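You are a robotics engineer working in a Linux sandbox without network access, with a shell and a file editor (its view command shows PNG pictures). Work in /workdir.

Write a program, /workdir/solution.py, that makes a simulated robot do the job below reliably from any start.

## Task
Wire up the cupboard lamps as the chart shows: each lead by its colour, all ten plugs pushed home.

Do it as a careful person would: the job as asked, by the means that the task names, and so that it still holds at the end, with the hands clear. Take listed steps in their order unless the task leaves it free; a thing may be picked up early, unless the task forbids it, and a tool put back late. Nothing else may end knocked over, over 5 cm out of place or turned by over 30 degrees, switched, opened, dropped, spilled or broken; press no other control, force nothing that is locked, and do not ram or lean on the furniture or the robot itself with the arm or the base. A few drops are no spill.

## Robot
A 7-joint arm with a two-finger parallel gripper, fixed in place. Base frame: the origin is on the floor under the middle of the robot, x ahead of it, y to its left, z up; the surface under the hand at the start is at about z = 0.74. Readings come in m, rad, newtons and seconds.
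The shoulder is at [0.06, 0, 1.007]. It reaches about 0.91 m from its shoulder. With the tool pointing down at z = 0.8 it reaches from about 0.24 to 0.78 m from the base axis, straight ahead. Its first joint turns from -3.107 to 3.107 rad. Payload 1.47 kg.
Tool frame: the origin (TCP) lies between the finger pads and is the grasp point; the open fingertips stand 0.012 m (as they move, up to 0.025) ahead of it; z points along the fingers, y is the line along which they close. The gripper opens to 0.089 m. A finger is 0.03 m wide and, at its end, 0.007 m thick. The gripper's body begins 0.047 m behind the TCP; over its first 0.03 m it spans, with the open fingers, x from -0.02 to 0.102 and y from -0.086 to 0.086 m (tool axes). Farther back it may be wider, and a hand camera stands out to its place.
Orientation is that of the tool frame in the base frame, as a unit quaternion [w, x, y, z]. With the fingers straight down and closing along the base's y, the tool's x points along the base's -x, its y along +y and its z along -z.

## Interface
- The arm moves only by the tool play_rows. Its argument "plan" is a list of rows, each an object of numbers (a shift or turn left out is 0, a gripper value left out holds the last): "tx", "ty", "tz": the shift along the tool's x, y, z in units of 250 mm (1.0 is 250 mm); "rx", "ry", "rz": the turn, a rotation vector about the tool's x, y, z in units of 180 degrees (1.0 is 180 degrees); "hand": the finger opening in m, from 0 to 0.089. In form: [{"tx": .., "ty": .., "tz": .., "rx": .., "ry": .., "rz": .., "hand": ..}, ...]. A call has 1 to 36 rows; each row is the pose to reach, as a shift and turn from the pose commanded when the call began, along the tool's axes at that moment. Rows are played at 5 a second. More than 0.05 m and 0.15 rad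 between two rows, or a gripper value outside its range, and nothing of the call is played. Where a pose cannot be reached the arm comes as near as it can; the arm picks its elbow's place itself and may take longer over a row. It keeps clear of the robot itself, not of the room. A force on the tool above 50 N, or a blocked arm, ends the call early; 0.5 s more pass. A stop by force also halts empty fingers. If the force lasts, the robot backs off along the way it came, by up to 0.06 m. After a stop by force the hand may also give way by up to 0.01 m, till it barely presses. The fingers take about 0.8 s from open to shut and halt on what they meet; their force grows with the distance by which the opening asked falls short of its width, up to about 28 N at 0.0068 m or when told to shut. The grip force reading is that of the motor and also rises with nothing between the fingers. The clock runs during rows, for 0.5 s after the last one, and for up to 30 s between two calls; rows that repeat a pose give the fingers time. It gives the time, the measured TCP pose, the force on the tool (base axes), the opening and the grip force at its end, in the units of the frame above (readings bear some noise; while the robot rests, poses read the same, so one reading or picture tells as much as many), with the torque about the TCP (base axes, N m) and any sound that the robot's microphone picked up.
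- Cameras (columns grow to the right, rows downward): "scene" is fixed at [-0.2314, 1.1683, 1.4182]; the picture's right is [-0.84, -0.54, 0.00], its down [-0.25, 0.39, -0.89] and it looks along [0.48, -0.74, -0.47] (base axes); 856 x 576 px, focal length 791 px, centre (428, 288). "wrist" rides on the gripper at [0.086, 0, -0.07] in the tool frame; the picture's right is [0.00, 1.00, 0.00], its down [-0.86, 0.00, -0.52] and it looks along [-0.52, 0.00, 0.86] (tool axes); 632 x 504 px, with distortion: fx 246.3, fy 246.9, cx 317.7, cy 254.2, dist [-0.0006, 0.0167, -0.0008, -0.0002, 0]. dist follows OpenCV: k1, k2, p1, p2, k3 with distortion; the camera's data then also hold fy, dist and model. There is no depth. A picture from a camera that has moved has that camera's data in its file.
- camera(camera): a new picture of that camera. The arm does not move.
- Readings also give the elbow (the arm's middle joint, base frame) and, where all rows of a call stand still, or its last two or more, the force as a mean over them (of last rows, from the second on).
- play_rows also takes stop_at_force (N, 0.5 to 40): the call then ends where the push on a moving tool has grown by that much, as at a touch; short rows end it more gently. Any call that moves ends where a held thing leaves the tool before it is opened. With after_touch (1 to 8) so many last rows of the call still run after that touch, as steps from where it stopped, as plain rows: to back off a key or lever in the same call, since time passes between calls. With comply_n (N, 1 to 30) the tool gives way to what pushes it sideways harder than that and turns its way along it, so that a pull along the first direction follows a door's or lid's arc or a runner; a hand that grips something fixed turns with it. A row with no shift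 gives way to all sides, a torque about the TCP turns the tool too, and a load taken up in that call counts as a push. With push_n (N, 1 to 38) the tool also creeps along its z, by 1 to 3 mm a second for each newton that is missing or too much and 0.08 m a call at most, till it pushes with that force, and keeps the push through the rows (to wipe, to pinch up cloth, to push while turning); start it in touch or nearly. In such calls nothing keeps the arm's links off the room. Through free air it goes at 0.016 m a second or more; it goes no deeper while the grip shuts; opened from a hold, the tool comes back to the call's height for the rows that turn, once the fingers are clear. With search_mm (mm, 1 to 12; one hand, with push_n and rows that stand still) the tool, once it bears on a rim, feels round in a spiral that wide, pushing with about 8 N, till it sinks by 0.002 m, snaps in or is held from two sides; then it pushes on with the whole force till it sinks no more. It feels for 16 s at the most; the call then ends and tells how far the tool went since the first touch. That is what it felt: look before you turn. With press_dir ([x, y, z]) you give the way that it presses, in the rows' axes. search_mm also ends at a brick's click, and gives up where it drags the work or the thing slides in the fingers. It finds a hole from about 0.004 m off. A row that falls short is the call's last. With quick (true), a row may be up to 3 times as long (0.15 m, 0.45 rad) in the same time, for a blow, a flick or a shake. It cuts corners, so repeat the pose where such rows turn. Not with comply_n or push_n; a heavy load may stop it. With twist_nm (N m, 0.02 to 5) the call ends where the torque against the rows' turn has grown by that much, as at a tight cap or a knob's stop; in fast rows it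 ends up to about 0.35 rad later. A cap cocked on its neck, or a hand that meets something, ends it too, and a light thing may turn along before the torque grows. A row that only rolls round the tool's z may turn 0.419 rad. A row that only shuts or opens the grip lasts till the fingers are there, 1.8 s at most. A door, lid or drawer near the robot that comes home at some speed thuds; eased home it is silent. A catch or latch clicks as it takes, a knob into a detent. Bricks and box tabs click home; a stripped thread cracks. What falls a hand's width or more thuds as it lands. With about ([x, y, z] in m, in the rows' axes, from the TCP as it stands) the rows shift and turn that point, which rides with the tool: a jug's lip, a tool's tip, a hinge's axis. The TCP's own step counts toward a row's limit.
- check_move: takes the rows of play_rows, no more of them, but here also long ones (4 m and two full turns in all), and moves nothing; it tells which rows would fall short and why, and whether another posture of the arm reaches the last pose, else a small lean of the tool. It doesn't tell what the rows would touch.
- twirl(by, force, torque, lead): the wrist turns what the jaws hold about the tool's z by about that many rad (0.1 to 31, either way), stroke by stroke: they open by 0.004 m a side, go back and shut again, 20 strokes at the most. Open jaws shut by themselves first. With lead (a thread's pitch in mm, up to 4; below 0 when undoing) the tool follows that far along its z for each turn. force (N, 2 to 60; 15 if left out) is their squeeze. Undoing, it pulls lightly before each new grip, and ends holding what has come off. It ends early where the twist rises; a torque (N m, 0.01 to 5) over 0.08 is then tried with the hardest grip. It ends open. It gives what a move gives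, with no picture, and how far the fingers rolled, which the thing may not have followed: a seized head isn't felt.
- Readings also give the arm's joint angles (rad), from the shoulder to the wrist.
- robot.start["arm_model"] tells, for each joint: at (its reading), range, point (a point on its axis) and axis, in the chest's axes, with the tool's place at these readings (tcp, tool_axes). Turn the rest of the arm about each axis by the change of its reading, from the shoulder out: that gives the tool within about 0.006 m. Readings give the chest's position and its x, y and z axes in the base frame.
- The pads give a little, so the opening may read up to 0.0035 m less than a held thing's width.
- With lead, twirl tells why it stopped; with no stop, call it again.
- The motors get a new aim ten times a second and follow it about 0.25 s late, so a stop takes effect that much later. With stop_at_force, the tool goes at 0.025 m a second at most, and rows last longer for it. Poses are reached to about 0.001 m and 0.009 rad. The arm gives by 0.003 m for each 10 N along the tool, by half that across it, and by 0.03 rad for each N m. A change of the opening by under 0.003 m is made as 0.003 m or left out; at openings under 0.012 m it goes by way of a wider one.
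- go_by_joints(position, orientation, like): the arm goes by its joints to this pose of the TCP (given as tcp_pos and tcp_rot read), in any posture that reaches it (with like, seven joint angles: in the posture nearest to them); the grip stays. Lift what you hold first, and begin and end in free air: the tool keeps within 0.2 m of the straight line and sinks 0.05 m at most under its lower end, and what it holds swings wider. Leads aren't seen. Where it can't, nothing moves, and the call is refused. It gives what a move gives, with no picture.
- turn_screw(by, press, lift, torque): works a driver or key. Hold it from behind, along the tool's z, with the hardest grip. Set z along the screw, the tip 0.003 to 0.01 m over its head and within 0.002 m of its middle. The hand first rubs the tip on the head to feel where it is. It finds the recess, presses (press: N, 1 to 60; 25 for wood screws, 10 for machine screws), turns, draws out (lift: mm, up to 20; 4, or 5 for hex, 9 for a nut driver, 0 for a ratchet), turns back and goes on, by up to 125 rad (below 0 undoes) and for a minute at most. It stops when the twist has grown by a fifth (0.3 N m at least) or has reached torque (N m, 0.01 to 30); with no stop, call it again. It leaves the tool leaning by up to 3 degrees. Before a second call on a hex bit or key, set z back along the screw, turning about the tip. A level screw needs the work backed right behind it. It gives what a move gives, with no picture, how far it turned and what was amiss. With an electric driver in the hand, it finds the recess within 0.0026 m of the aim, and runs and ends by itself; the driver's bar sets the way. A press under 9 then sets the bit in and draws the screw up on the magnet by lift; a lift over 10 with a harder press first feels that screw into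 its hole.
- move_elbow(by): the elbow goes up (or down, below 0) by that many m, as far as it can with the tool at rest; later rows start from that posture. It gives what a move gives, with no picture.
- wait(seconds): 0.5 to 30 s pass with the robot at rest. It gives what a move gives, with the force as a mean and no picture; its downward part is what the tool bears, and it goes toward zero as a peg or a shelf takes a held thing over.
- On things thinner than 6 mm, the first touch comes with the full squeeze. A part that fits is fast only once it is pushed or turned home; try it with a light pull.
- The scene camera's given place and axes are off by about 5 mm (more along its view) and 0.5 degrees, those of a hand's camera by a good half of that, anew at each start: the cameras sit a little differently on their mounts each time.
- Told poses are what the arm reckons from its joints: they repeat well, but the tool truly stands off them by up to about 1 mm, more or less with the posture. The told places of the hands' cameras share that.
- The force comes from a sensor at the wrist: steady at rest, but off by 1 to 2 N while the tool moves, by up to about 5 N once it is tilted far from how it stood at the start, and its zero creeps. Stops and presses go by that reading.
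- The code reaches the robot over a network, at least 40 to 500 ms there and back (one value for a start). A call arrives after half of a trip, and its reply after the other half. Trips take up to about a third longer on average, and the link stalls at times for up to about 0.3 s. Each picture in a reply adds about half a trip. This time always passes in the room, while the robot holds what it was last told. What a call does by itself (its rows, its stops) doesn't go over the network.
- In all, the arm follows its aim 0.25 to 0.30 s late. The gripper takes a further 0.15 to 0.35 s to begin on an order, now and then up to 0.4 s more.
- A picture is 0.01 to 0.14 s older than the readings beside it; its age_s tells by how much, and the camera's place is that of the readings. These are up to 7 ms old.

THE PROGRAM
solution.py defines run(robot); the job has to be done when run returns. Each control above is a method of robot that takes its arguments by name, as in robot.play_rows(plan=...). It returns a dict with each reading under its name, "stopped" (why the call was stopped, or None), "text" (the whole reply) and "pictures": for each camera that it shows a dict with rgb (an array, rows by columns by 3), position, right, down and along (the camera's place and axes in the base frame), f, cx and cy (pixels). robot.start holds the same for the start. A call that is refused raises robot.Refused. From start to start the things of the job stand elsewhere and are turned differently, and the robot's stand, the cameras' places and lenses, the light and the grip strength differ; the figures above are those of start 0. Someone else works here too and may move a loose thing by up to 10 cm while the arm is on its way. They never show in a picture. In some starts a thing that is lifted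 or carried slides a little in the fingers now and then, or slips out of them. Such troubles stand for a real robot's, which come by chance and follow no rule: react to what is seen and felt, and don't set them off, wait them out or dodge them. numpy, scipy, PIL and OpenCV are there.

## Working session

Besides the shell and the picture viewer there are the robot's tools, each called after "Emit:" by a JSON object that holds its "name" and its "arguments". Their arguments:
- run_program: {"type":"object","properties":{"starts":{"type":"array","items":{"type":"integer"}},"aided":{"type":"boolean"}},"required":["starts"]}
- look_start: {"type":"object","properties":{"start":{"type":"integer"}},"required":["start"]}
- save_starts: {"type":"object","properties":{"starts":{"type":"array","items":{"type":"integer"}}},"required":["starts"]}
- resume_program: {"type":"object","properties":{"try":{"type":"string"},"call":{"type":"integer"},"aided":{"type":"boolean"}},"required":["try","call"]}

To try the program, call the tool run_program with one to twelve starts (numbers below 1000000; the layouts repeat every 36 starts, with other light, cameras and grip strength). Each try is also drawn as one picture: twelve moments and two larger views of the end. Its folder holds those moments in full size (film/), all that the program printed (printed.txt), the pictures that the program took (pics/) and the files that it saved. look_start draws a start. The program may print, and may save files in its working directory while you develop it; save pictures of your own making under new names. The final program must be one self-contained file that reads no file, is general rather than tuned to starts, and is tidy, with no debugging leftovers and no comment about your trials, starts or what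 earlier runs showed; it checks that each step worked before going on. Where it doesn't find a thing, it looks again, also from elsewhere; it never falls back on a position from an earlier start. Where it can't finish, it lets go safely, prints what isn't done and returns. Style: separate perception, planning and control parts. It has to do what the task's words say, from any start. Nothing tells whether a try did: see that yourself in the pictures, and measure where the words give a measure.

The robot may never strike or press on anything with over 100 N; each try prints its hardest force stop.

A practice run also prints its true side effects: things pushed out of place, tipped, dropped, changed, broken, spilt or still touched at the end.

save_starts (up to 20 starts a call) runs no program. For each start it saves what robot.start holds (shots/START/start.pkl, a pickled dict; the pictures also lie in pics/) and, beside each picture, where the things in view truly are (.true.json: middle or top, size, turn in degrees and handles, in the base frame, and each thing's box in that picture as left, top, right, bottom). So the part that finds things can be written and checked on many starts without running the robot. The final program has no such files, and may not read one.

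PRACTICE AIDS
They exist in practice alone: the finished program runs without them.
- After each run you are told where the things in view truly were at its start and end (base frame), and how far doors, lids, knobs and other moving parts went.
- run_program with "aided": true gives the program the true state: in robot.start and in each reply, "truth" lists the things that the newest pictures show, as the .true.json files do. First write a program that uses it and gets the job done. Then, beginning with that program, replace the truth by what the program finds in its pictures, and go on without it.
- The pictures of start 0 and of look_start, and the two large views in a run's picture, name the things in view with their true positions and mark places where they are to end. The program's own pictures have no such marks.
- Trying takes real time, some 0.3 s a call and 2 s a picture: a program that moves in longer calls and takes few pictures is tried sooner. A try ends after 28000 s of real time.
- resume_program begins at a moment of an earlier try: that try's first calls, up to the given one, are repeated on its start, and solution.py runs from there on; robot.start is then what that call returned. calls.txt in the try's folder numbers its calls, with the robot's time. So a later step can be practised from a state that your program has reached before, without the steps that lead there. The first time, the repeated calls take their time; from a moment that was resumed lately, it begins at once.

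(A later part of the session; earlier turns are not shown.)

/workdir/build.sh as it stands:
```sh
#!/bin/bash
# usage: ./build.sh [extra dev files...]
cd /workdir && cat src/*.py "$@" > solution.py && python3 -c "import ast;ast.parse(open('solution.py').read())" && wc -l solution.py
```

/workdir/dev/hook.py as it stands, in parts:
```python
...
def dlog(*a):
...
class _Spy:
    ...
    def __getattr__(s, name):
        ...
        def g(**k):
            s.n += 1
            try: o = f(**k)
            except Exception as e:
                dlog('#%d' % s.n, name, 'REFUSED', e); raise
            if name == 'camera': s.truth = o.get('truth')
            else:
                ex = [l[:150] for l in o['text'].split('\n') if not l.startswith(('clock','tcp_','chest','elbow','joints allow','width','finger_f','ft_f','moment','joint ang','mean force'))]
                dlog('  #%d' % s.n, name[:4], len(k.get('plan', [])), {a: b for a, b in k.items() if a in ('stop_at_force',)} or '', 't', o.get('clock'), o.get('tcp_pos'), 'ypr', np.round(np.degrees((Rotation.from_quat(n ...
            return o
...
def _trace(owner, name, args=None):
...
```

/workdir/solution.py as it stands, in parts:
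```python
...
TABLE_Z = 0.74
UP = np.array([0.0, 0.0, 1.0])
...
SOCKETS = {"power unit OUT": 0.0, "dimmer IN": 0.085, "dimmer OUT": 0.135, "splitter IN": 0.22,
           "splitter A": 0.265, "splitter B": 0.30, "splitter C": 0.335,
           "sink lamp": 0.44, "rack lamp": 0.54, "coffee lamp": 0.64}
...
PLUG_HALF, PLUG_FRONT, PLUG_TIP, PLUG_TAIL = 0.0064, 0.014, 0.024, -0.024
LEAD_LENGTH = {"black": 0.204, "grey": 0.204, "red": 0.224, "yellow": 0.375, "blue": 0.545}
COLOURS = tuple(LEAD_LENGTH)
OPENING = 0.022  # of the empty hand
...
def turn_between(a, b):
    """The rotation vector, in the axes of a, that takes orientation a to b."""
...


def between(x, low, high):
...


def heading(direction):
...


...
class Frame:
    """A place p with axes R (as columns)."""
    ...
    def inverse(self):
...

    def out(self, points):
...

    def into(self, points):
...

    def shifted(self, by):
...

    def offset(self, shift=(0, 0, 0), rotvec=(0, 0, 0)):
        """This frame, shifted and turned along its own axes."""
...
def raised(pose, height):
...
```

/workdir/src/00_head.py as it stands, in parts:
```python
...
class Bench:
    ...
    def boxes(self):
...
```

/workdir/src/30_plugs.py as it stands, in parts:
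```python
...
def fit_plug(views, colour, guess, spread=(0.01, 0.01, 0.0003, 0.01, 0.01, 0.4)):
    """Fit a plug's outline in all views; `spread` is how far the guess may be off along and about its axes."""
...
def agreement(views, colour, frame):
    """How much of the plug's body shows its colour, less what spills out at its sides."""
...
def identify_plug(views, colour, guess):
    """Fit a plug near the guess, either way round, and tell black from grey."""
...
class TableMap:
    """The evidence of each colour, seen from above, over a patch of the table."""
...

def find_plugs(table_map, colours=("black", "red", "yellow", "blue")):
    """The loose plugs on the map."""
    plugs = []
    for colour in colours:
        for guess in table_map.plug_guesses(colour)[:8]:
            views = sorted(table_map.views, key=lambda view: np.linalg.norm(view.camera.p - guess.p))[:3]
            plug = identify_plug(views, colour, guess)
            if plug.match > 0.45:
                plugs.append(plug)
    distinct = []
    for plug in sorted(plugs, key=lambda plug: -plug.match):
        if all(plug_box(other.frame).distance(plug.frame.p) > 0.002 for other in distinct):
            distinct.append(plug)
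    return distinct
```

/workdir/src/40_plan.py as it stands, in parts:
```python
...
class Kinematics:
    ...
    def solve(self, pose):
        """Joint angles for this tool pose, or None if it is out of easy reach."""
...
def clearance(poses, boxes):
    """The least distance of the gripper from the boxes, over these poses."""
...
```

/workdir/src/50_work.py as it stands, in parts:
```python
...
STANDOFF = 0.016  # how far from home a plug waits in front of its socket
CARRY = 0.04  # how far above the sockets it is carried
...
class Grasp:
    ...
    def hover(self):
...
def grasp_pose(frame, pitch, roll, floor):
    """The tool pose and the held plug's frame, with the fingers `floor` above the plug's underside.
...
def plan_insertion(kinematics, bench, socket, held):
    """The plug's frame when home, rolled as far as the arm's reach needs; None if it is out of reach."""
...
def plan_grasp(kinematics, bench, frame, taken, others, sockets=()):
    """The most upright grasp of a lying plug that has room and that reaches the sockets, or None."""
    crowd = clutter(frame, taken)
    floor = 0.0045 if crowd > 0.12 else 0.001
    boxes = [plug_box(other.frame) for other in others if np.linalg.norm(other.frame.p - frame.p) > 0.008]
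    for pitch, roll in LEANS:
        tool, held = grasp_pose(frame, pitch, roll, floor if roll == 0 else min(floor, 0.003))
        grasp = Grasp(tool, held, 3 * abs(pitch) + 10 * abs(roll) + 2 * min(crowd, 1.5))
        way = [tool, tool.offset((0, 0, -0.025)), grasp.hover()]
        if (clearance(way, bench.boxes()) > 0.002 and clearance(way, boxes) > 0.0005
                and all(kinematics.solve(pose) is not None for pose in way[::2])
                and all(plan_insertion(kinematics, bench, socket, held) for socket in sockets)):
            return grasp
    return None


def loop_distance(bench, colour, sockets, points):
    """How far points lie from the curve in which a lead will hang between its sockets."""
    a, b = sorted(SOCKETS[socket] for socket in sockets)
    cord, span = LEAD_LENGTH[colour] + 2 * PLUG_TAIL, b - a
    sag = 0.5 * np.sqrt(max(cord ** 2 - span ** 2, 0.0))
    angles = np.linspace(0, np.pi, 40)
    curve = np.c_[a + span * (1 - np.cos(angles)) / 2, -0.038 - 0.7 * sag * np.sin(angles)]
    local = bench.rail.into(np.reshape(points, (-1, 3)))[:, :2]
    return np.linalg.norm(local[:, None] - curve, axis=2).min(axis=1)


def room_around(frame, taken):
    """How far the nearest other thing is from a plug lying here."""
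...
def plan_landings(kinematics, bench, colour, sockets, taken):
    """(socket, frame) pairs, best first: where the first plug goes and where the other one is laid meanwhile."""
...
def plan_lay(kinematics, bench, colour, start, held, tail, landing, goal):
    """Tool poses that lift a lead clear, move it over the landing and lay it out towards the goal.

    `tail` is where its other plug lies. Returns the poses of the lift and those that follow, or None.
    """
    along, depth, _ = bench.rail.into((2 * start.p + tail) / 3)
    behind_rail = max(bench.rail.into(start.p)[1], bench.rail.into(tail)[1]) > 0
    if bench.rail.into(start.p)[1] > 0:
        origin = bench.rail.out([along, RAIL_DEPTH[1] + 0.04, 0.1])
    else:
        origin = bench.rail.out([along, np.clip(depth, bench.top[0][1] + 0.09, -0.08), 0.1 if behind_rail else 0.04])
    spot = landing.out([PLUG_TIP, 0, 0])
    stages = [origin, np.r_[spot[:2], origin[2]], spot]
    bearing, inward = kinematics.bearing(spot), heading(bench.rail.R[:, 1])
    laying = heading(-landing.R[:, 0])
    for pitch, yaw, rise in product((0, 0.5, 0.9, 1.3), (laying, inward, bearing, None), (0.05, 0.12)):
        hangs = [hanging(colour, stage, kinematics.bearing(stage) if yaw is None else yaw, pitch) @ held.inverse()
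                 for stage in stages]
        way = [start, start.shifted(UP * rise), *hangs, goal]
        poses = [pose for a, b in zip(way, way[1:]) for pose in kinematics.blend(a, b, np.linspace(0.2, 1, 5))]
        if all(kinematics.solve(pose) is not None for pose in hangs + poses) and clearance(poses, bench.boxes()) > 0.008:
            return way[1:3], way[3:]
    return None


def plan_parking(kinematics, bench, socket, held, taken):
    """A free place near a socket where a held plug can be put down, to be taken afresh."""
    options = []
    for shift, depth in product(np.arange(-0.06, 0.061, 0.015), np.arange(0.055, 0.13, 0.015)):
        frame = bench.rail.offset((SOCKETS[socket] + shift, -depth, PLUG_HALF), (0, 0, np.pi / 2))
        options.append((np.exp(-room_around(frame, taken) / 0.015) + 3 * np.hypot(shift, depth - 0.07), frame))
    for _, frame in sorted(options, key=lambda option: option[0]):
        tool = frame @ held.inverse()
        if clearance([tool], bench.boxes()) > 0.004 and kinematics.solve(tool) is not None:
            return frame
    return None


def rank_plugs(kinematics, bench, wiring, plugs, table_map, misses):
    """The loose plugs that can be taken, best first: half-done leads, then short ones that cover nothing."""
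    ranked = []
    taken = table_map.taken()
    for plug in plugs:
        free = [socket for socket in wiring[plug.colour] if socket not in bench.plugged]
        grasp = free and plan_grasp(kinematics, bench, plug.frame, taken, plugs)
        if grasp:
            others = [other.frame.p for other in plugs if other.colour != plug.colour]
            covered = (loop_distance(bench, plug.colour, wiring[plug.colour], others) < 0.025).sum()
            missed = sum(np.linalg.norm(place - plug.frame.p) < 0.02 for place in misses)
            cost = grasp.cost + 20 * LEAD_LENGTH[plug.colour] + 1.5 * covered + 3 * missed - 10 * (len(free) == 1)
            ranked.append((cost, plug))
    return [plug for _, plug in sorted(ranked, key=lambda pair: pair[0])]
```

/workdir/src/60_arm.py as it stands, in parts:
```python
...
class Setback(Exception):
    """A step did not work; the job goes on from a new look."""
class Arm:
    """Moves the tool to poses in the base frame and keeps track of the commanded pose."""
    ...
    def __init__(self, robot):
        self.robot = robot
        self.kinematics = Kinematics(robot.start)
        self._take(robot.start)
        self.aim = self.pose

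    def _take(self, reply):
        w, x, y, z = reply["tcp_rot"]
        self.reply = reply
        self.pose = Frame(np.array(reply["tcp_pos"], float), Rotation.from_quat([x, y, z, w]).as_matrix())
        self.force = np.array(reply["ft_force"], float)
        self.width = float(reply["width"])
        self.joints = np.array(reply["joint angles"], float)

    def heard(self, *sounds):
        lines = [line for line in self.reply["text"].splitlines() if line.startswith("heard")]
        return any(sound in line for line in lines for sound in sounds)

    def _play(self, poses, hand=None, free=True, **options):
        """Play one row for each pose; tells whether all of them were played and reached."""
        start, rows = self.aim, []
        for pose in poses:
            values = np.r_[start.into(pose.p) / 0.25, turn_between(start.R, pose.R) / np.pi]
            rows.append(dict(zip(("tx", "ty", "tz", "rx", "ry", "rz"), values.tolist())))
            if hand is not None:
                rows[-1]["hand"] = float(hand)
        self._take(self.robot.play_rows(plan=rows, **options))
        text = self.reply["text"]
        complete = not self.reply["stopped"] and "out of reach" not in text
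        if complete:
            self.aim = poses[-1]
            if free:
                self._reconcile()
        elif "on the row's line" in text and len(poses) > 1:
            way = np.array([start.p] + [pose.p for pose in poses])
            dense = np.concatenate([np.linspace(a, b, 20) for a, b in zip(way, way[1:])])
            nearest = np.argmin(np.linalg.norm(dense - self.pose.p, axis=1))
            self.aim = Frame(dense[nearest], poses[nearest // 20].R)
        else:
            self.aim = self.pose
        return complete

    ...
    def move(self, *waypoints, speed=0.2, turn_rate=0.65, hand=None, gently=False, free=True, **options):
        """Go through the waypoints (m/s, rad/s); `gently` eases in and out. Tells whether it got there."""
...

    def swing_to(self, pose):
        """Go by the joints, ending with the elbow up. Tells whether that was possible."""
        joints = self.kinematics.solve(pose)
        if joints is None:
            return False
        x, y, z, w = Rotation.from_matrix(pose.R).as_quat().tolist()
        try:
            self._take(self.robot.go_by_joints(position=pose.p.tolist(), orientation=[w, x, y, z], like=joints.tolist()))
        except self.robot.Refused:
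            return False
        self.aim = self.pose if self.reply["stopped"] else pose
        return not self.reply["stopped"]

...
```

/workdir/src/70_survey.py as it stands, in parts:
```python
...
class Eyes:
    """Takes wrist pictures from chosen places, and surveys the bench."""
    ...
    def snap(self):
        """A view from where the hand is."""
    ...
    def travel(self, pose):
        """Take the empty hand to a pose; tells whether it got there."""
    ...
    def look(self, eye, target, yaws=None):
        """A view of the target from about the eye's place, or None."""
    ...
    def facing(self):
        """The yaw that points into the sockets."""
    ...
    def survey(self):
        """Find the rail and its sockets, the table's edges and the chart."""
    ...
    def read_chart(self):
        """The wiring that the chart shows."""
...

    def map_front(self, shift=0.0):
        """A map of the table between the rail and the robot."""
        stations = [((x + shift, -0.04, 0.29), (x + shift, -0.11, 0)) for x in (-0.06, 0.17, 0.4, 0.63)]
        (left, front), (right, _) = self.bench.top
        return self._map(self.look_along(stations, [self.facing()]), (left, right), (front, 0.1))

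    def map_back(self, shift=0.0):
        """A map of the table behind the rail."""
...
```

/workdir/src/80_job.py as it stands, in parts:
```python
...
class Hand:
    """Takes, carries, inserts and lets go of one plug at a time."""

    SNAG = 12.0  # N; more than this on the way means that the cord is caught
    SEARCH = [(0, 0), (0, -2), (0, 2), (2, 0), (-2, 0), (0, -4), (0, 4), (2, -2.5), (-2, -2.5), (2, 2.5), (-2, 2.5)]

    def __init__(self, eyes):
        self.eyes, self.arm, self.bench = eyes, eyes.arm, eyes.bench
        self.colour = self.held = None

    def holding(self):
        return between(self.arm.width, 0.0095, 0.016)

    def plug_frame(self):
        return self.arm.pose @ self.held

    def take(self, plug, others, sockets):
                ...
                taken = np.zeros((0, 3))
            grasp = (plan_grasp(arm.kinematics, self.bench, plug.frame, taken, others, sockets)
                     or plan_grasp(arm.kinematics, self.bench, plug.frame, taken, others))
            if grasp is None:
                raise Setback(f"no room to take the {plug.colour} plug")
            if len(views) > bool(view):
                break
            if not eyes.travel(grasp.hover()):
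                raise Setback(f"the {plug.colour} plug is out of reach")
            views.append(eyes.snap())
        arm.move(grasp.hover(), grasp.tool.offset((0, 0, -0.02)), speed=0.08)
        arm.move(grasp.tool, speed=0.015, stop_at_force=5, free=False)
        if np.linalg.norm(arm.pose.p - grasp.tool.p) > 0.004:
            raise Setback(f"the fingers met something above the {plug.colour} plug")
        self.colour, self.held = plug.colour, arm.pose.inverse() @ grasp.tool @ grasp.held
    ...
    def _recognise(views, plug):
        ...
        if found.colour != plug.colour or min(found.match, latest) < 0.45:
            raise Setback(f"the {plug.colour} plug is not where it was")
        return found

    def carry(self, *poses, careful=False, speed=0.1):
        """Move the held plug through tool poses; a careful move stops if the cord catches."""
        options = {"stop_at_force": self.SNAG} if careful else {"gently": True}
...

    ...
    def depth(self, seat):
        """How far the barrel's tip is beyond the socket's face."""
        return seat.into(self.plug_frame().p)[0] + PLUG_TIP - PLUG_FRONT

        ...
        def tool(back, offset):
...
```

```bash
cd /workdir; python3 - <<'EOF'
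import re
def sub(path, a, b):
    s = open(path).read(); assert s.count(a) == 1, (path, a, s.count(a)); open(path, 'w').write(s.replace(a, b))

# perception: plugs in sockets
open('src/30_plugs.py', 'a').write('''def socket_gap(views, bench, socket):
    """How far the plug in a socket stands out from home; None if no plug of its colour shows there."""
    seat = bench.seat(socket)
    views = sorted(views, key=lambda view: np.linalg.norm(view.camera.p - seat.p))[:2]
    plug = fit_plug(views, bench.plugged[socket], seat.offset((-0.002, 0, 0)), (0.005, 0.0005, 0.0005, 0.1, 0.01, 0.01))
    gap = -seat.into(plug.frame.p)[0]
    return max(gap, 0.0) if plug.match > 0.4 and gap < PLUG_TIP - PLUG_FRONT else None


''')

sub('src/50_work.py', '''def loop_distance(''', '''def plan_regrip(kinematics, bench, socket, gap):
    """The grasp of a plug that stands out of its socket by the gap, and that plug's frame when home; or None."""
    for pitch in (0.0, 0.18, 0.32):
        _, held = grasp_pose(bench.seat(socket), pitch, 0.0, 0.001)
        seat = plan_insertion(kinematics, bench, socket, held)
        if seat is not None:
            return Grasp(seat.offset((-gap, 0, 0)) @ held.inverse(), held, pitch), seat
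    return None


def loop_distance(''')

sub('src/60_arm.py', '''    def swing_to(self, pose):''', '''    def nudge(self, aim):
        """One short row, in touch with something."""
        self._play([aim], free=False)

    def feel_for_hole(self, direction):
        """Press lightly this way and spiral till what is held sinks in."""
        self._play([self.aim] * 3, free=False, push_n=8, search_mm=7, press_dir=(direction @ self.aim.R).tolist())
        self.aim = self.pose

    def swing_to(self, pose):''')
sub('src/60_arm.py', '''        self.joints = np.array(reply["joint angles"], float)
''', '''        self.joints = np.array(reply["joint angles"], float)
        self.snaps += any(line.startswith("heard") and "snap" in line for line in reply["text"].splitlines())
        self.knocks += "passed its limit" in (reply["stopped"] or "")
''')
sub('src/60_arm.py', '''        self._take(robot.start)
''', '''        self.snaps = self.knocks = 0  # how often a plug was heard to snap home, and a hard force stopped the arm
        self._take(robot.start)
''')
s = open('src/60_arm.py').read()
s = re.sub(r'    def heard\(self.*?\n\n', '', s, flags=re.S, count=1); open('src/60_arm.py', 'w').write(s)
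EOF
cat > src/80_hand.py <<'EOF'
# ======================================================================================
# Control: handling plugs
# ======================================================================================

class Mating:
    """Pushes a held plug into a socket or pulls it out, in small steps that keep it free of side loads.

    The arm bends sideways under a push, which would jam the barrel in its hole.
    """

    MOST_PUSH = 40.0  # N
    GIVE = np.array([0.0006, 0.00025, 0.00025])  # m for each newton, along and across the socket
    STRIDE = np.array([0.0015, 0.001, 0.001])
    ENGAGED = 0.0025  # a barrel that is this deep has passed the socket's mouth

    def __init__(self, arm, seat, held):
        self.arm, self.seat, self.held = arm, seat, held
        self.rest, self.snaps = arm.force, arm.snaps

    def depth(self):
        """How far the barrel's tip is beyond the socket's face."""
        return self.seat.into(self.arm.pose.out(self.held.p))[0] + PLUG_TIP - PLUG_FRONT

    def load(self):
        """The force on the plug, in the socket's axes."""
        return (self.arm.force - self.rest) @ self.seat.R

    def steer(self, push):
        """One step towards pushing with this force, straight and square."""
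        arm = self.arm
        shift = np.clip(self.GIVE * (self.load() + [push, 0, 0]), -self.STRIDE, self.STRIDE)
        tilt = turn_between(arm.pose.R, self.seat.R @ self.held.R.T)
        tip = self.held.out([PLUG_TIP, 0, 0])
        arm.nudge(arm.aim.offset(tip, 0.6 * tilt).offset(-tip).shifted(self.seat.R @ shift))
        if not arm.holding():
            raise Setback("the plug slipped out of the fingers at its socket")

    def enter(self):
        """Press lightly, so that the socket's mouth leads the barrel in; tells whether it did."""
        stalls = 0
        for _ in range(14):
            before = self.depth()
            self.steer(7.0)
            stalls = stalls + 1 if self.depth() < before + 0.0002 else 0
            if self.depth() > self.ENGAGED or stalls == 4:
                break
        return self.depth() > self.ENGAGED

    def push_home(self):
        """Push ever harder till the plug snaps in, then on to its stop; tells whether it snapped."""
        for _ in range(32):
            if self.arm.snaps > self.snaps:
                firm = min(max(6.0 - self.load()[0], 18.0), self.MOST_PUSH + 2)
                for _ in range(4):
                    self.steer(firm)
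                return True
            push, depth = -self.load()[0], self.depth()
            if push > self.MOST_PUSH or depth > 0.0135 or (push > 18 and depth < self.ENGAGED):
                break
            self.steer(self.MOST_PUSH + 3)
        return False

    def pull(self, most):
        """Pull with up to this force; tells whether the plug came out."""
        self.relax()
        for _ in range(36):
            self.steer(-most - 2)
            if self.depth() < -0.001:
                return True
            if self.load()[0] > most:
                break
        return False

    def relax(self):
        """Take the load off the plug."""
        if np.linalg.norm(self.load()) > 2.5:
            self.arm.move(self.arm.pose, speed=0.02, free=False)
        for _ in range(4):
            if np.linalg.norm(self.load()) > 2.5:
                self.steer(0.0)
        self.arm.aim = self.arm.pose


class Hand:
    """Takes, carries, inserts and lets go of one plug at a time."""

    SNAG = 12.0  # N; more than this on the way means that the cord is caught

    def __init__(self, eyes):
        self.eyes, self.arm, self.bench = eyes, eyes.arm, eyes.bench
        self.held = None  # the held plug's frame in the tool frame
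        self.trail = []  # the tool poses that it has come through since it was gripped

    def approach(self, plug, others, sockets):
        """Look at a lying plug from close by and from just above; returns it with its grasp."""
        arm, eyes = self.arm, self.eyes
        yaw = heading(plug.frame.R[:, 0])
        view = eyes.look(plug.frame.p + UP * 0.17, plug.frame.p, [yaw, yaw + 0.3, yaw - 0.3])
        views, taken = [view] if view else [], np.zeros((0, 3))
        for hovering in (False, True):
            if views:
                plug = self._recognise(views, plug)
                taken = TableMap(views[:1], plug.frame, (-0.04, 0.03), (-0.03, 0.03), -0.004).taken()
            grasp = (plan_grasp(arm.kinematics, self.bench, plug.frame, taken, others, sockets)
                     or plan_grasp(arm.kinematics, self.bench, plug.frame, taken, others))
            if grasp is None:
                raise Setback(f"there is no room to take the {plug.colour} plug")
            if hovering:
                return plug, grasp
            if not eyes.travel(grasp.hover()):
                raise Setback(f"the {plug.colour} plug is out of reach")
            views.append(eyes.snap())

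    @staticmethod
    def _recognise(views, plug):
        found = identify_plug(views, plug.colour, plug.frame)
        latest = agreement(views[-1:], found.colour, found.frame)
        if found.colour != plug.colour or min(found.match, latest) < 0.45:
            raise Setback(f"the {plug.colour} plug is not where it was")
        return found

    def grip(self, grasp):
        """Come down round a plug from its hovering pose and close the fingers."""
        arm = self.arm
        arm.move(grasp.hover(), grasp.tool.offset((0, 0, -0.025)), speed=0.08)
        arm.move(grasp.tool, speed=0.015, stop_at_force=5, free=False)
        if np.linalg.norm(arm.pose.p - grasp.tool.p) > 0.004:
            raise Setback("the fingers met something above the plug")
        along, _, down = arm.pose.into(grasp.tool.out(grasp.held.p))
        self.held, self.trail = Frame(np.array([along, 0.0, down]), grasp.held.R), [arm.aim]
        arm.grip(0.0)
        if not arm.holding():
            raise Setback("the fingers did not close on the plug")

    def carry(self, *poses, careful=False):
        """Move the held plug through tool poses; a careful move stops if the cord catches."""
        for pose in poses:
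            options = {"stop_at_force": self.SNAG} if careful else {"gently": True}
            arrived = self.arm.move(pose, speed=0.1, turn_rate=0.5, **options)
            if not self.arm.holding():
                raise Setback("the plug slipped out of the fingers")
            if not arrived:
                raise Setback("the lead could not be moved on")
            self.trail.append(pose)

    def lift(self):
        self.carry(self.arm.aim.offset((0, 0, -0.045)), careful=True)

    def before(self, seat, back=STANDOFF, height=CARRY):
        """The tool pose with the plug this far in front of and above its seat."""
        return seat.offset((-back, 0, 0)).shifted(UP * height) @ self.held.inverse()

    def insert(self, seat):
        """Bring the plug into its socket; tells whether it is "home", "stuck" on the way in, or still "out"."""
        self.carry(self.before(seat, height=0.0), careful=True)
        self.arm.move(self.before(seat, 0.0125, 0.0), speed=0.01, stop_at_force=6)
        mating = Mating(self.arm, seat, self.held)
        for searching in (False, True):
            if searching:
                self.arm.move(self.before(seat, 0.0125, 0.0), speed=0.01, stop_at_force=6)
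                self.arm.feel_for_hole(seat.R[:, 0])
            if (searching or mating.enter()) and mating.push_home():
                mating.relax()
                return "home"
            if not mating.pull(6.0):
                mating.relax()
                return "stuck"
        self.carry(self.before(seat, STANDOFF + 0.004, 0.0), careful=True)
        return "out"

    def let_go(self):
        """Open the fingers and draw them back."""
        self.arm.grip(OPENING)
        self.arm.move(self.arm.aim.offset((0, 0, -0.055)), speed=0.08)
        self.held, self.trail = None, []

    def put_down(self, tool):
        """Lower the held plug to this tool pose, or till it bears on something, and let go."""
        self.arm.move(raised(tool, self.arm.aim.p[2]), speed=0.1, stop_at_force=self.SNAG)
        self.arm.move(tool.shifted(UP * 0.0005), speed=0.025, stop_at_force=4, free=False)
        self.let_go()

    def free_itself(self):
        """After a setback: take a held plug back the way it came, and leave the hand open and clear."""
        if self.held is not None and self.arm.holding():
            for pose in self.trail[:0:-1]:
                if not self.arm.move(pose, speed=0.1, turn_rate=0.5, stop_at_force=self.SNAG):
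                    break
            self.put_down(self.trail[0])
        elif self.held is not None or self.arm.aim.p[2] < TABLE_Z + 0.07:
            self.let_go()


EOF
cat > src/90_job.py <<'EOF'
# ======================================================================================
# Control: the job
# ======================================================================================

class Job:
    """Looks over the bench, does the next thing that is needed, and so on till all is wired."""

    MOST_STEPS, MOST_SETBACKS, MOST_KNOCKS = 36, 9, 3  # setbacks count for each lead
    PROUD = 0.003  # a plug that stands out farther than this is surely not home

    def __init__(self, robot):
        self.arm = Arm(robot)
        self.eyes = Eyes(self.arm)
        self.hand = Hand(self.eyes)
        self.bench, self.kinematics = self.eyes.bench, self.arm.kinematics
        self.wiring = {}
        self.home = set()  # the sockets whose plugs have been pushed home
        self.at_work = []  # the leads that the present step is about
        self.setbacks = Counter()  # for each lead
        self.in_a_row = 0  # setbacks since the last step that worked
        self.misses = []  # places at which taking a plug failed

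    def run(self):
        try:
            self.eyes.survey()
            self.wiring = self.eyes.read_chart()
            self.work()
        except Setback as setback:
            print(f"Stopping: {setback}.")
        self.eyes.withdraw()
        undone = [socket for socket in SOCKETS if socket not in self.home]
        print(f"Not done: no plug is home in {', '.join(undone)}." if undone else "All ten plugs are home.")

    def work(self):
        for _ in range(self.MOST_STEPS):
            try:
                if not self.step():
                    return
                self.in_a_row = 0
            except Setback as setback:
                print(f"Setback with {' and '.join(self.at_work)}: {setback}.")
                self.setbacks.update(self.at_work)
                self.in_a_row += 1
                self.hand.free_itself()
            if self.arm.knocks >= self.MOST_KNOCKS:
                raise Setback("the arm keeps meeting something that it does not see")

    def sockets_of(self, colour, plugged):
        return [socket for socket in self.wiring[colour] if (socket in self.bench.plugged) == plugged]

    def open_leads(self):
        """The leads that are not done yet and that are still worth trying."""
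        return [colour for colour in COLOURS
                if not self.home.issuperset(self.wiring[colour]) and self.setbacks[colour] < self.MOST_SETBACKS]

    def step(self):
        """Look, and do the next thing; tells whether there was anything to do."""
        shift = (0.0, 0.06, -0.06)[self.in_a_row % 3]
        self.at_work = self.open_leads()
        front = self.eyes.map_front(shift)
        gaps = self.check_sockets(front.views)
        leads = self.at_work = self.open_leads()
        for colour in leads:
            for socket in self.sockets_of(colour, plugged=True):
                if socket not in self.home:
                    self.at_work = [colour]
                    self.press_home(socket, gaps[socket], front)
                    return True
        if leads:
            begun = [colour for colour in leads if self.sockets_of(colour, plugged=True)]
            self.at_work = begun[:1] or leads
            self.next_plug(front, shift, bool(begun))
        return bool(leads)

    def check_sockets(self, views):
        """See that the plugs are still in their sockets; returns how far each stands out."""
        gaps = {socket: socket_gap(views, self.bench, socket) for socket in self.bench.plugged}
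        for socket, gap in gaps.items():
            if gap is None or gap > self.PROUD or socket not in self.home:
                gap = gaps[socket] = self.eyes.inspect_socket(socket)
            if gap is None:
                del self.bench.plugged[socket]
            if gap is None or gap > self.PROUD:
                self.home.discard(socket)
        return gaps

    def next_plug(self, front, shift, begun):
        """Plug in the best plug of the leads at work; a begun lead whose other plug can't be had is laid afresh."""
        def ranked(table_map):
            wanted = {colour: self.wiring[colour] for colour in self.at_work}
            return rank_plugs(self.kinematics, self.bench, wanted, plugs, table_map, self.misses)

        plugs = find_plugs(front)
        choice = ranked(front)
        if begun and self.in_a_row % 4 == 3 or begun and not choice and self.in_a_row % 2:
            return self.lay_afresh(*self.sockets_of(self.at_work[0], plugged=True), front)
        if not choice and not begun:
            back = self.eyes.map_back(shift)
            plugs += find_plugs(back)
            choice = ranked(back)
        if not choice:
            raise Setback("no plug that can be taken is in sight")
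        plug = choice[0]
        self.at_work = [plug.colour]
        self.misses.append(plug.frame.p)
        sockets = self.sockets_of(plug.colour, plugged=False)
        mates = [other.frame.p for other in plugs if other.colour == plug.colour and other is not plug]
        plug, grasp = self.hand.approach(plug, plugs, sockets)
        self.hand.grip(grasp)
        self.hand.lift()
        if begun:
            socket, seat = sockets[0], plan_insertion(self.kinematics, self.bench, sockets[0], self.hand.held)
            if seat is None:
                raise Setback("the socket is out of reach with this grip")
            goal = self.hand.before(seat)
            self.hand.carry(raised(self.arm.aim, goal.p[2]), goal, careful=True)
        else:
            socket, seat = self.lay_out(plug.colour, mates[0] if mates else None, front)
        self.misses.pop()
        self.plug_in(plug.colour, socket, seat, front)

    def lay_out(self, colour, tail, front):
        """Lift the held lead clear, and lay it so that its other plug lies free and the held one is at a socket."""
        hand = self.hand
        for socket, landing in plan_landings(self.kinematics, self.bench, colour, self.wiring[colour], front.taken(colour)):
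            seat = plan_insertion(self.kinematics, self.bench, socket, hand.held)
            way = seat and plan_lay(self.kinematics, self.bench, colour, self.arm.aim, hand.held, tail, landing,
                                    hand.before(seat))
            if way:
                lift, rest = way
                hand.carry(*lift, careful=True)
                hand.carry(*rest)
                return socket, seat
        raise Setback("no way was found to lay the lead out")

    def plug_in(self, colour, socket, seat, front):
        """Insert the held plug; one that won't go in is put down, to be taken afresh."""
        hand = self.hand
        self.bench.plugged[socket] = colour
        outcome = hand.insert(seat)
        if outcome == "out":
            del self.bench.plugged[socket]
            parking = plan_parking(self.kinematics, self.bench, socket, hand.held, front.taken(colour))
            if parking is not None:
                hand.put_down(parking @ hand.held.inverse())
            raise Setback(f"the plug did not find the hole of {socket}")
        hand.let_go()
        if outcome == "stuck":
            raise Setback(f"the plug did not go all the way into {socket}")
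        self.home.add(socket)

    def regrip(self, socket, gap):
        """Grip the plug that is in a socket; returns its mating."""
        plan = plan_regrip(self.kinematics, self.bench, socket, gap)
        if plan is None or not self.eyes.travel(plan[0].hover()):
            raise Setback(f"the plug in {socket} is out of reach")
        grasp, seat = plan
        rest = self.arm.force
        self.hand.grip(grasp)
        mating = Mating(self.arm, seat, self.hand.held)
        mating.rest = rest
        mating.relax()
        return mating

    def press_home(self, socket, gap, front):
        """Push a plug that is part way in; if that has been tried in vain, begin its lead again."""
        mating = self.regrip(socket, gap)
        snapped = mating.push_home()
        firm = -mating.load()[0] > 25
        mating.relax()
        self.hand.let_go()
        if not snapped:
            gap = self.eyes.inspect_socket(socket)
            if not firm or gap is None or gap > 0.002:
                raise Setback(f"the plug in {socket} did not go home")
        self.home.add(socket)

    def lay_afresh(self, socket, front):
        """Unplug a begun lead, lay it out again and plug it in again."""
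        colour, hand = self.bench.plugged[socket], self.hand
        mating = self.regrip(socket, 0.0)
        self.home.discard(socket)
        if not mating.pull(Mating.MOST_PUSH):
            mating.relax()
            hand.let_go()
            raise Setback(f"the plug in {socket} did not come out")
        del self.bench.plugged[socket]
        mating.relax()
        parking = plan_parking(self.kinematics, self.bench, socket, hand.held, front.taken(colour))
        hand.trail = [self.arm.aim if parking is None else parking @ hand.held.inverse()]
        hand.carry(hand.before(mating.seat, height=0.0), hand.before(mating.seat), careful=True)
        self.plug_in(colour, *self.lay_out(colour, None, front), front)


def run(robot):
    Job(robot).run()
EOF
rm src/80_job.py
python3 - <<'EOF'
def sub(path, a, b):
    s = open(path).read(); assert s.count(a) == 1, (path, a, s.count(a)); open(path, 'w').write(s.replace(a, b))
sub('/workdir/src/60_arm.py', '''    def _play(self''', '''    def holding(self):
        """Whether the fingers are shut on something as wide as a plug."""
        return between(self.width, 0.0095, 0.016)

    def _play(self''')
sub('/workdir/src/70_survey.py', '''    def map_front(self''', '''    def inspect_socket(self, socket):
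        """How far the plug in a socket stands out from home, seen from close by; None if it isn't there."""
        seat = self.bench.seat(socket)
        for eye in ((-0.015, 0, 0.16), (-0.03, 0.04, 0.17)):
            view = self.look(seat.out(eye), seat.p, [self.facing()])
            gap = view and socket_gap([view], self.bench, socket)
            if gap is not None:
                return gap
        return None

    def withdraw(self):
        """Leave the open hand well above the bench."""
        self.arm.move(raised(self.arm.aim, TABLE_Z + 0.2), speed=0.025, hand=OPENING, stop_at_force=10)

    def map_front(self''')
sub('/workdir/src/50_work.py', '''    `tail` is where its other plug lies. Returns the poses of the lift and those that follow, or None.
    """
    along, depth, _ = bench.rail.into((2 * start.p + tail) / 3)
    behind_rail = max(bench.rail.into(start.p)[1], bench.rail.into(tail)[1]) > 0
''', '''    `tail` is where its other plug lies, if that is known. Returns the poses of the lift and those that
    follow, or None.
    """
    behind_rail = tail is None or max(bench.rail.into(start.p)[1], bench.rail.into(tail)[1]) > 0
    if tail is None:
        tail = (start @ held).out([-LEAD_LENGTH[colour] / 2, 0, 0])
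    along, depth, _ = bench.rail.into((2 * start.p + tail) / 3)
''')
sub('/workdir/src/50_work.py', '''    """The loose plugs that can be taken, best first: half-done leads, then short ones that cover nothing."""
    ranked = []
    taken = table_map.taken()
    for plug in plugs:
        free = [socket for socket in wiring[plug.colour] if socket not in bench.plugged]
        grasp = free and plan_grasp(kinematics, bench, plug.frame, taken, plugs)
        if grasp:
            others = [other.frame.p for other in plugs if other.colour != plug.colour]
            covered = (loop_distance(bench, plug.colour, wiring[plug.colour], others) < 0.025).sum()
            missed = sum(np.linalg.norm(place - plug.frame.p) < 0.02 for place in misses)
            cost = grasp.cost + 20 * LEAD_LENGTH[plug.colour] + 1.5 * covered + 3 * missed - 10 * (len(free) == 1)
            ranked.append((cost, plug))
''', '''    """The plugs of these leads that can be taken, best first: those of short leads that will cover nothing."""
    ranked = []
    taken = table_map.taken()
    for plug in plugs:
        grasp = plug.colour in wiring and plan_grasp(kinematics, bench, plug.frame, taken, plugs)
        if grasp:
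            others = [other.frame.p for other in plugs if other.colour != plug.colour]
            covered = (loop_distance(bench, plug.colour, wiring[plug.colour], others) < 0.025).sum()
            missed = sum(np.linalg.norm(place - plug.frame.p) < 0.02 for place in misses)
            ranked.append((grasp.cost + 20 * LEAD_LENGTH[plug.colour] + 1.5 * covered + 3 * missed, plug))
''')
EOF
cat > dev/traces.py <<'EOF'

TRACES = '''
for o, n, a in [(Eyes,'read_chart',()), (None,'find_plugs',()), (Hand,'_recognise',()), (Hand,'approach',(1,)), (None,'plan_lay',(2,6)), (Mating,'enter',()), (Mating,'push_home',()), (Mating,'pull',(1,)), (Arm,'feel_for_hole',()), (Hand,'insert',(1,)), (Job,'lay_out',()), (Job,'step',()), (Hand,'put_down',(1,)), (Job,'check_sockets',()), (Eyes,'inspect_socket',(1,)), (Job,'press_home',(1,2)), (Job,'lay_afresh',(1,))]:
    _trace(o, n, a)
_steer = Mating.steer
def _steer2(self, push):
    _steer(self, push); f = self.seat.inverse() @ self.arm.pose @ self.held
    dlog('~', round(push), np.round(1000 * f.out([PLUG_TIP, 0, 0]) - [14, 0, 0], 1), np.round(self.load(), 1), 'S' * (self.arm.snaps - self.snaps))
Mating.steer = _steer2
_lift = Hand.lift
def _lift2(self):
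    _lift(self); v = self.eyes.snap(); _STATE.setdefault('held', {})[v.index] = (self.held.p, self.held.R)
Hand.lift = _lift2
_insert = Hand.insert
def _insert2(self, seat):
    v = self.eyes.snap(); _STATE.setdefault('held', {})[v.index] = (self.held.p, self.held.R)
    return _insert(self, seat)
Hand.insert = _insert2
'''
EOF
cat > dev/lg.py <<'EOF'
#!/usr/bin/env python3
"""lg.py RUN [from to]: compact log view; without range a digest.  RUN may be a prefix like 014"""
import sys,re,glob,os
def short(l):
    l=re.sub(r"'stops so far[^']*',? ?",'',l); l=l.replace('the force on the tool changed by as much as was asked','force').replace("; the commanded pose now lies on the row's line, as far along as the tool got",' (line)').replace("{'stop_at_force': ",'{').replace(', ',',').replace('.0,',',').replace('.0]',']')
    l=re.sub(r'(?<![0-9])0\.','.',l)
    return l[:260]
runs=sorted(glob.glob(f'/workdir/runs/{sys.argv[1]}')) or sorted(glob.glob(f'/workdir/runs/{sys.argv[1]}_*'),key=lambda r:int(r.split('start')[-1]))
for run in runs:
  L=open(run+'/log.txt').read().split('\n')
  if len(sys.argv)>2:
    a,b=int(sys.argv[2]),int(sys.argv[3]); n=0
    for i,l in enumerate(L):
        m=re.match(r'  #(\d+)',l)
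        if m: n=int(m.group(1))
        if a<=n<=b and 'find_plugs' not in l and not (i+1<len(L) and L[i+1].startswith('~')): print(short(l))
  else:
    n=0; out=os.path.basename(run)+':'; snapped=False; t=0
    for l in L:
        m=re.match(r'  #(\d+)',l)
        if m: n=int(m.group(1))
        m=re.search(r' t ([0-9.]+) ',l)
        if m: t=m.group(1)
        if l.startswith('> approach'): out+=f" |{n} {l.split()[2][:3]}"; snapped=False
        elif l.startswith('~') and l.rstrip().endswith('S') and not snapped:
            v=re.findall(r'\[([^\]]*)\]',l); out+=' %.0fN'%-float(v[1].split(',')[0]); snapped=True
        elif l.startswith('> enter') and 'False' in l: out+=' miss'
        elif l.startswith('> feel'): out+=' feel'
        elif l.startswith('> push_home') and 'False' in l: out+=' nosnap'
        elif l.startswith('> inspect_socket'): out+=' insp('+l[17:].replace(' -> ',' ')+')'
        elif l.startswith(('> press_home','> lay_afresh')): out+=' '+l[2:].split(' ->')[0]; snapped=False
        elif l.startswith('! step'): out+=f" !{n}"+l.split('SETBACK')[-1][:60]+'\n   '
        elif l.startswith(('Trace','  File','*')) : out+='\n'+l
        elif l.startswith('real'): out+=f' t={t} real={float(l.split()[1]):.0f}'
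        if 'stopped' in l and 'passed its limit' in l: out+=f' HARD#{n}'
        if 'out of reach,' in l: out+=f' OOR#{n}'
        if 'heard' in l and 'snap' not in l: out+=' (%s#%d)'%(re.search(r"heard: ([^']*)",l).group(1),n)
    print(out[:2500])
EOF
./build.sh dev/traces.py dev/hook.py; python3 -m pyflakes solution.py 2>/dev/null | head
```

```text
1828 solution.py
```

```bash
cd /workdir; cat > src/90_job.py <<'EOF'
# ======================================================================================
# Control: the job
# ======================================================================================

class Job:
    """Looks over the bench, does the next thing that is needed, and so on till all is wired."""

    MOST_STEPS, MOST_SETBACKS, MOST_KNOCKS = 36, 9, 3  # setbacks count for each lead
    PROUD = 0.003  # a plug that stands out farther than this is surely not home

    def __init__(self, robot):
        self.arm = Arm(robot)
        self.eyes = Eyes(self.arm)
        self.hand = Hand(self.eyes)
        self.bench, self.kinematics = self.eyes.bench, self.arm.kinematics
        self.wiring = {}
        self.home = set()  # the sockets whose plugs have been pushed home
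        self.front = None  # the latest map of the table in front of the rail
        self.at_work = []  # the leads that the present step is about
        self.setbacks = Counter()  # for each lead
        self.in_a_row = 0  # setbacks since the last step that worked
        self.misses = []  # places at which taking a plug failed

    def run(self):
        try:
            self.eyes.survey()
            self.wiring = self.eyes.read_chart()
            self.work()
        except Setback as setback:
            print(f"Stopping: {setback}.")
        self.eyes.withdraw()
        undone = [socket for socket in SOCKETS if socket not in self.home]
        print(f"Not done: no plug is home in {', '.join(undone)}." if undone else "All ten plugs are home.")

    def work(self):
        for _ in range(self.MOST_STEPS):
            try:
                if not self.step():
                    return
                self.in_a_row = 0
            except Setback as setback:
                print(f"Setback with {', '.join(self.at_work)}: {setback}.")
                self.setbacks.update(self.at_work)
                self.in_a_row += 1
                self.hand.free_itself()
            if self.arm.knocks >= self.MOST_KNOCKS:
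                raise Setback("the arm keeps meeting something that it does not see")

    def sockets_of(self, colour, plugged):
        return [socket for socket in self.wiring[colour] if (socket in self.bench.plugged) == plugged]

    def open_leads(self):
        """The leads that are not done yet and that are still worth trying."""
        return [colour for colour in COLOURS
                if not self.home.issuperset(self.wiring[colour]) and self.setbacks[colour] < self.MOST_SETBACKS]

    def step(self):
        """Look, and do the next thing; tells whether there was anything to do."""
        shift = (0.0, 0.06, -0.06)[self.in_a_row % 3]
        self.at_work = self.open_leads()
        self.front = self.eyes.map_front(shift)
        gaps = self.check_sockets()
        leads = self.at_work = self.open_leads()
        if not leads:
            return False
        begun = [socket for colour in leads for socket in self.sockets_of(colour, plugged=True)]
        if not begun:
            self.begin_lead(shift)
            return True
        socket = min(begun, key=lambda socket: socket in self.home)
        self.at_work = [self.bench.plugged[socket]]
        if self.in_a_row % 4 == 3:
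            self.unplug(socket, gaps[socket])
        elif socket not in self.home:
            self.press_home(socket, gaps[socket])
        else:
            self.finish_lead(socket)
        return True

    def check_sockets(self):
        """See that the plugs are still in their sockets; returns how far each stands out."""
        gaps = {socket: socket_gap(self.front.views, self.bench, socket) for socket in self.bench.plugged}
        for socket, gap in gaps.items():
            if gap is None or gap > self.PROUD or socket not in self.home:
                gap = gaps[socket] = self.eyes.inspect_socket(socket)
            if gap is None:
                del self.bench.plugged[socket]
            if gap is None or gap > self.PROUD:
                self.home.discard(socket)
        return gaps

    def choose(self, plugs, table_map):
        """The plug to take next, or None."""
        wiring = {colour: self.wiring[colour] for colour in self.at_work}
        return next(iter(rank_plugs(self.kinematics, self.bench, wiring, plugs, table_map, self.misses)), None)

    def take(self, plug, plugs):
        if plug is None:
            raise Setback("no plug that can be taken is in sight")
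        self.at_work = [plug.colour]
        self.misses.append(plug.frame.p)
        self.hand.grip(self.hand.approach(plug, plugs, self.sockets_of(plug.colour, plugged=False)))
        self.hand.lift()

    def begin_lead(self, shift):
        """Take a loose lead by one plug, lay it out so that its other plug lies free, and plug it in."""
        hand = self.hand
        plugs = find_plugs(self.front)
        plug = self.choose(plugs, self.front)
        if plug is None:
            back = self.eyes.map_back(shift)
            plugs += find_plugs(back)
            plug = self.choose(plugs, back)
        self.take(plug, plugs)
        colour = plug.colour
        tail = next((other.frame.p for other in plugs if other.colour == colour and other is not plug), None)
        taken = self.front.taken(but=colour)
        for socket, landing in plan_landings(self.kinematics, self.bench, colour, self.wiring[colour], taken):
            seat = plan_insertion(self.kinematics, self.bench, socket, hand.held)
            way = seat and plan_lay(self.kinematics, self.bench, colour, self.arm.aim, hand.held, tail, landing,
                                    hand.before(seat))
            if way:
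                lift, rest = way
                hand.carry(*lift, careful=True)
                hand.carry(*rest)
                return self.plug_in(colour, socket, seat)
        raise Setback("no way was found to lay the lead out")

    def finish_lead(self, first):
        """Plug in the other end of the lead that is home in the first socket."""
        colour, hand = self.bench.plugged[first], self.hand
        socket, = self.sockets_of(colour, plugged=False)
        plugs = find_plugs(self.front)
        self.take(self.choose(plugs, self.front), plugs)
        seat = plan_insertion(self.kinematics, self.bench, socket, hand.held)
        if seat is None:
            raise Setback(f"{socket} is out of reach with this grip")
        goal = hand.before(seat)
        hand.carry(raised(self.arm.aim, goal.p[2]), goal, careful=True)
        self.plug_in(colour, socket, seat)

    def plug_in(self, colour, socket, seat):
        """Insert the held plug; one that won't go in is put down, to be taken afresh."""
        self.misses.pop()
        self.bench.plugged[socket] = colour
        outcome = self.hand.insert(seat)
        if outcome == "out":
            self.park(socket)
            raise Setback(f"the plug did not find the hole of {socket}")
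        self.hand.let_go()
        if outcome == "stuck":
            raise Setback(f"the plug did not go all the way into {socket}")
        self.home.add(socket)

    def park(self, socket):
        """Lay the held plug down near the socket that it has come out of."""
        taken = self.front.taken(but=self.bench.plugged.pop(socket))
        self.hand.put_down(plan_parking(self.kinematics, self.bench, socket, self.hand.held, taken))

    def regrip(self, socket, gap):
        """Grip the plug that is in a socket."""
        plan = plan_regrip(self.kinematics, self.bench, socket, gap)
        if plan is None or not self.eyes.travel(plan[0].hover()):
            raise Setback(f"the plug in {socket} is out of reach")
        return self.hand.grip_in_socket(*plan)

    def press_home(self, socket, gap):
        """Push home a plug that is part way in."""
        mating = self.regrip(socket, gap)
        snapped = mating.push_home()
        firm = -mating.load()[0] > 25
        mating.relax()
        self.hand.let_go()
        if not snapped:
            gap = self.eyes.inspect_socket(socket)
            if not firm or gap is None or gap > 0.002:
                raise Setback(f"the plug in {socket} did not go home")
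        self.home.add(socket)

    def unplug(self, socket, gap):
        """Take a plug out again, so that its lead can be laid afresh."""
        mating = self.regrip(socket, gap)
        self.home.discard(socket)
        came_out = mating.pull(Mating.MOST_PUSH)
        mating.relax()
        if not came_out:
            self.hand.let_go()
            raise Setback(f"the plug in {socket} did not come out")
        self.hand.back_off(mating.seat)
        self.park(socket)


def run(robot):
    Job(robot).run()
EOF
python3 - <<'EOF'
def sub(path, a, b):
    s = open(path).read(); assert s.count(a) == 1, (path, a, s.count(a)); open(path, 'w').write(s.replace(a, b))
H='/workdir/src/80_hand.py'
sub(H, 'returns it with its grasp."""', 'returns its grasp."""')
sub(H, 'return plug, grasp', 'return grasp')
sub(H, '''    def carry(self''', '''    def grip_in_socket(self, grasp, seat):
        """Grip a plug that is in its socket, without straining it; returns its mating."""
        mating = Mating(self.arm, seat, grasp.held)
        self.grip(grasp)
        mating.relax()
        return mating

    def carry(self''')
sub(H, '''        self.carry(self.before(seat, STANDOFF + 0.004, 0.0), careful=True)
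        return "out"
''', '''        self.back_off(seat)
        return "out"

    def back_off(self, seat):
        self.arm.move(self.before(seat, STANDOFF + 0.006, 0.0), speed=0.025, stop_at_force=self.SNAG)
''')
W='/workdir/src/50_work.py'
sub(W, '''    """A free place near a socket where a held plug can be put down, to be taken afresh."""''', '''    """The tool pose at which a held plug lies on the table near a socket, with as much room as may be."""''')
sub(W, '''        options.append((np.exp(-room_around(frame, taken) / 0.015) + 3 * np.hypot(shift, depth - 0.07), frame))
    for _, frame in sorted(options, key=lambda option: option[0]):
        tool = frame @ held.inverse()
        if clearance([tool], bench.boxes()) > 0.004 and kinematics.solve(tool) is not None:
            return frame
    return None
''', '''        tool = frame @ held.inverse()
        awkward = clearance([tool], bench.boxes()) < 0.004 or kinematics.solve(tool) is None
        cost = np.exp(-room_around(frame, taken) / 0.015) + 3 * np.hypot(shift, depth - 0.07) + 10 * awkward
        options.append((cost, tool))
    return min(options, key=lambda option: option[0])[1]
''')
T='/workdir/dev/traces.py'
sub(T, "(Job,'lay_out',()), ", "")
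sub(T, "(Job,'lay_afresh',(1,))", "(Job,'unplug',(1,2))")
sub('/workdir/dev/lg.py', "'> lay_afresh'", "'> unplug'")
sub('/workdir/src/90_job.py', "MOST_STEPS, MOST_SETBACKS, MOST_KNOCKS = 36, 9, 3", "MOST_STEPS, MOST_SETBACKS, MOST_KNOCKS = 30, 8, 3")
EOF
./build.sh dev/traces.py dev/hook.py
```

```text
1835 solution.py
```

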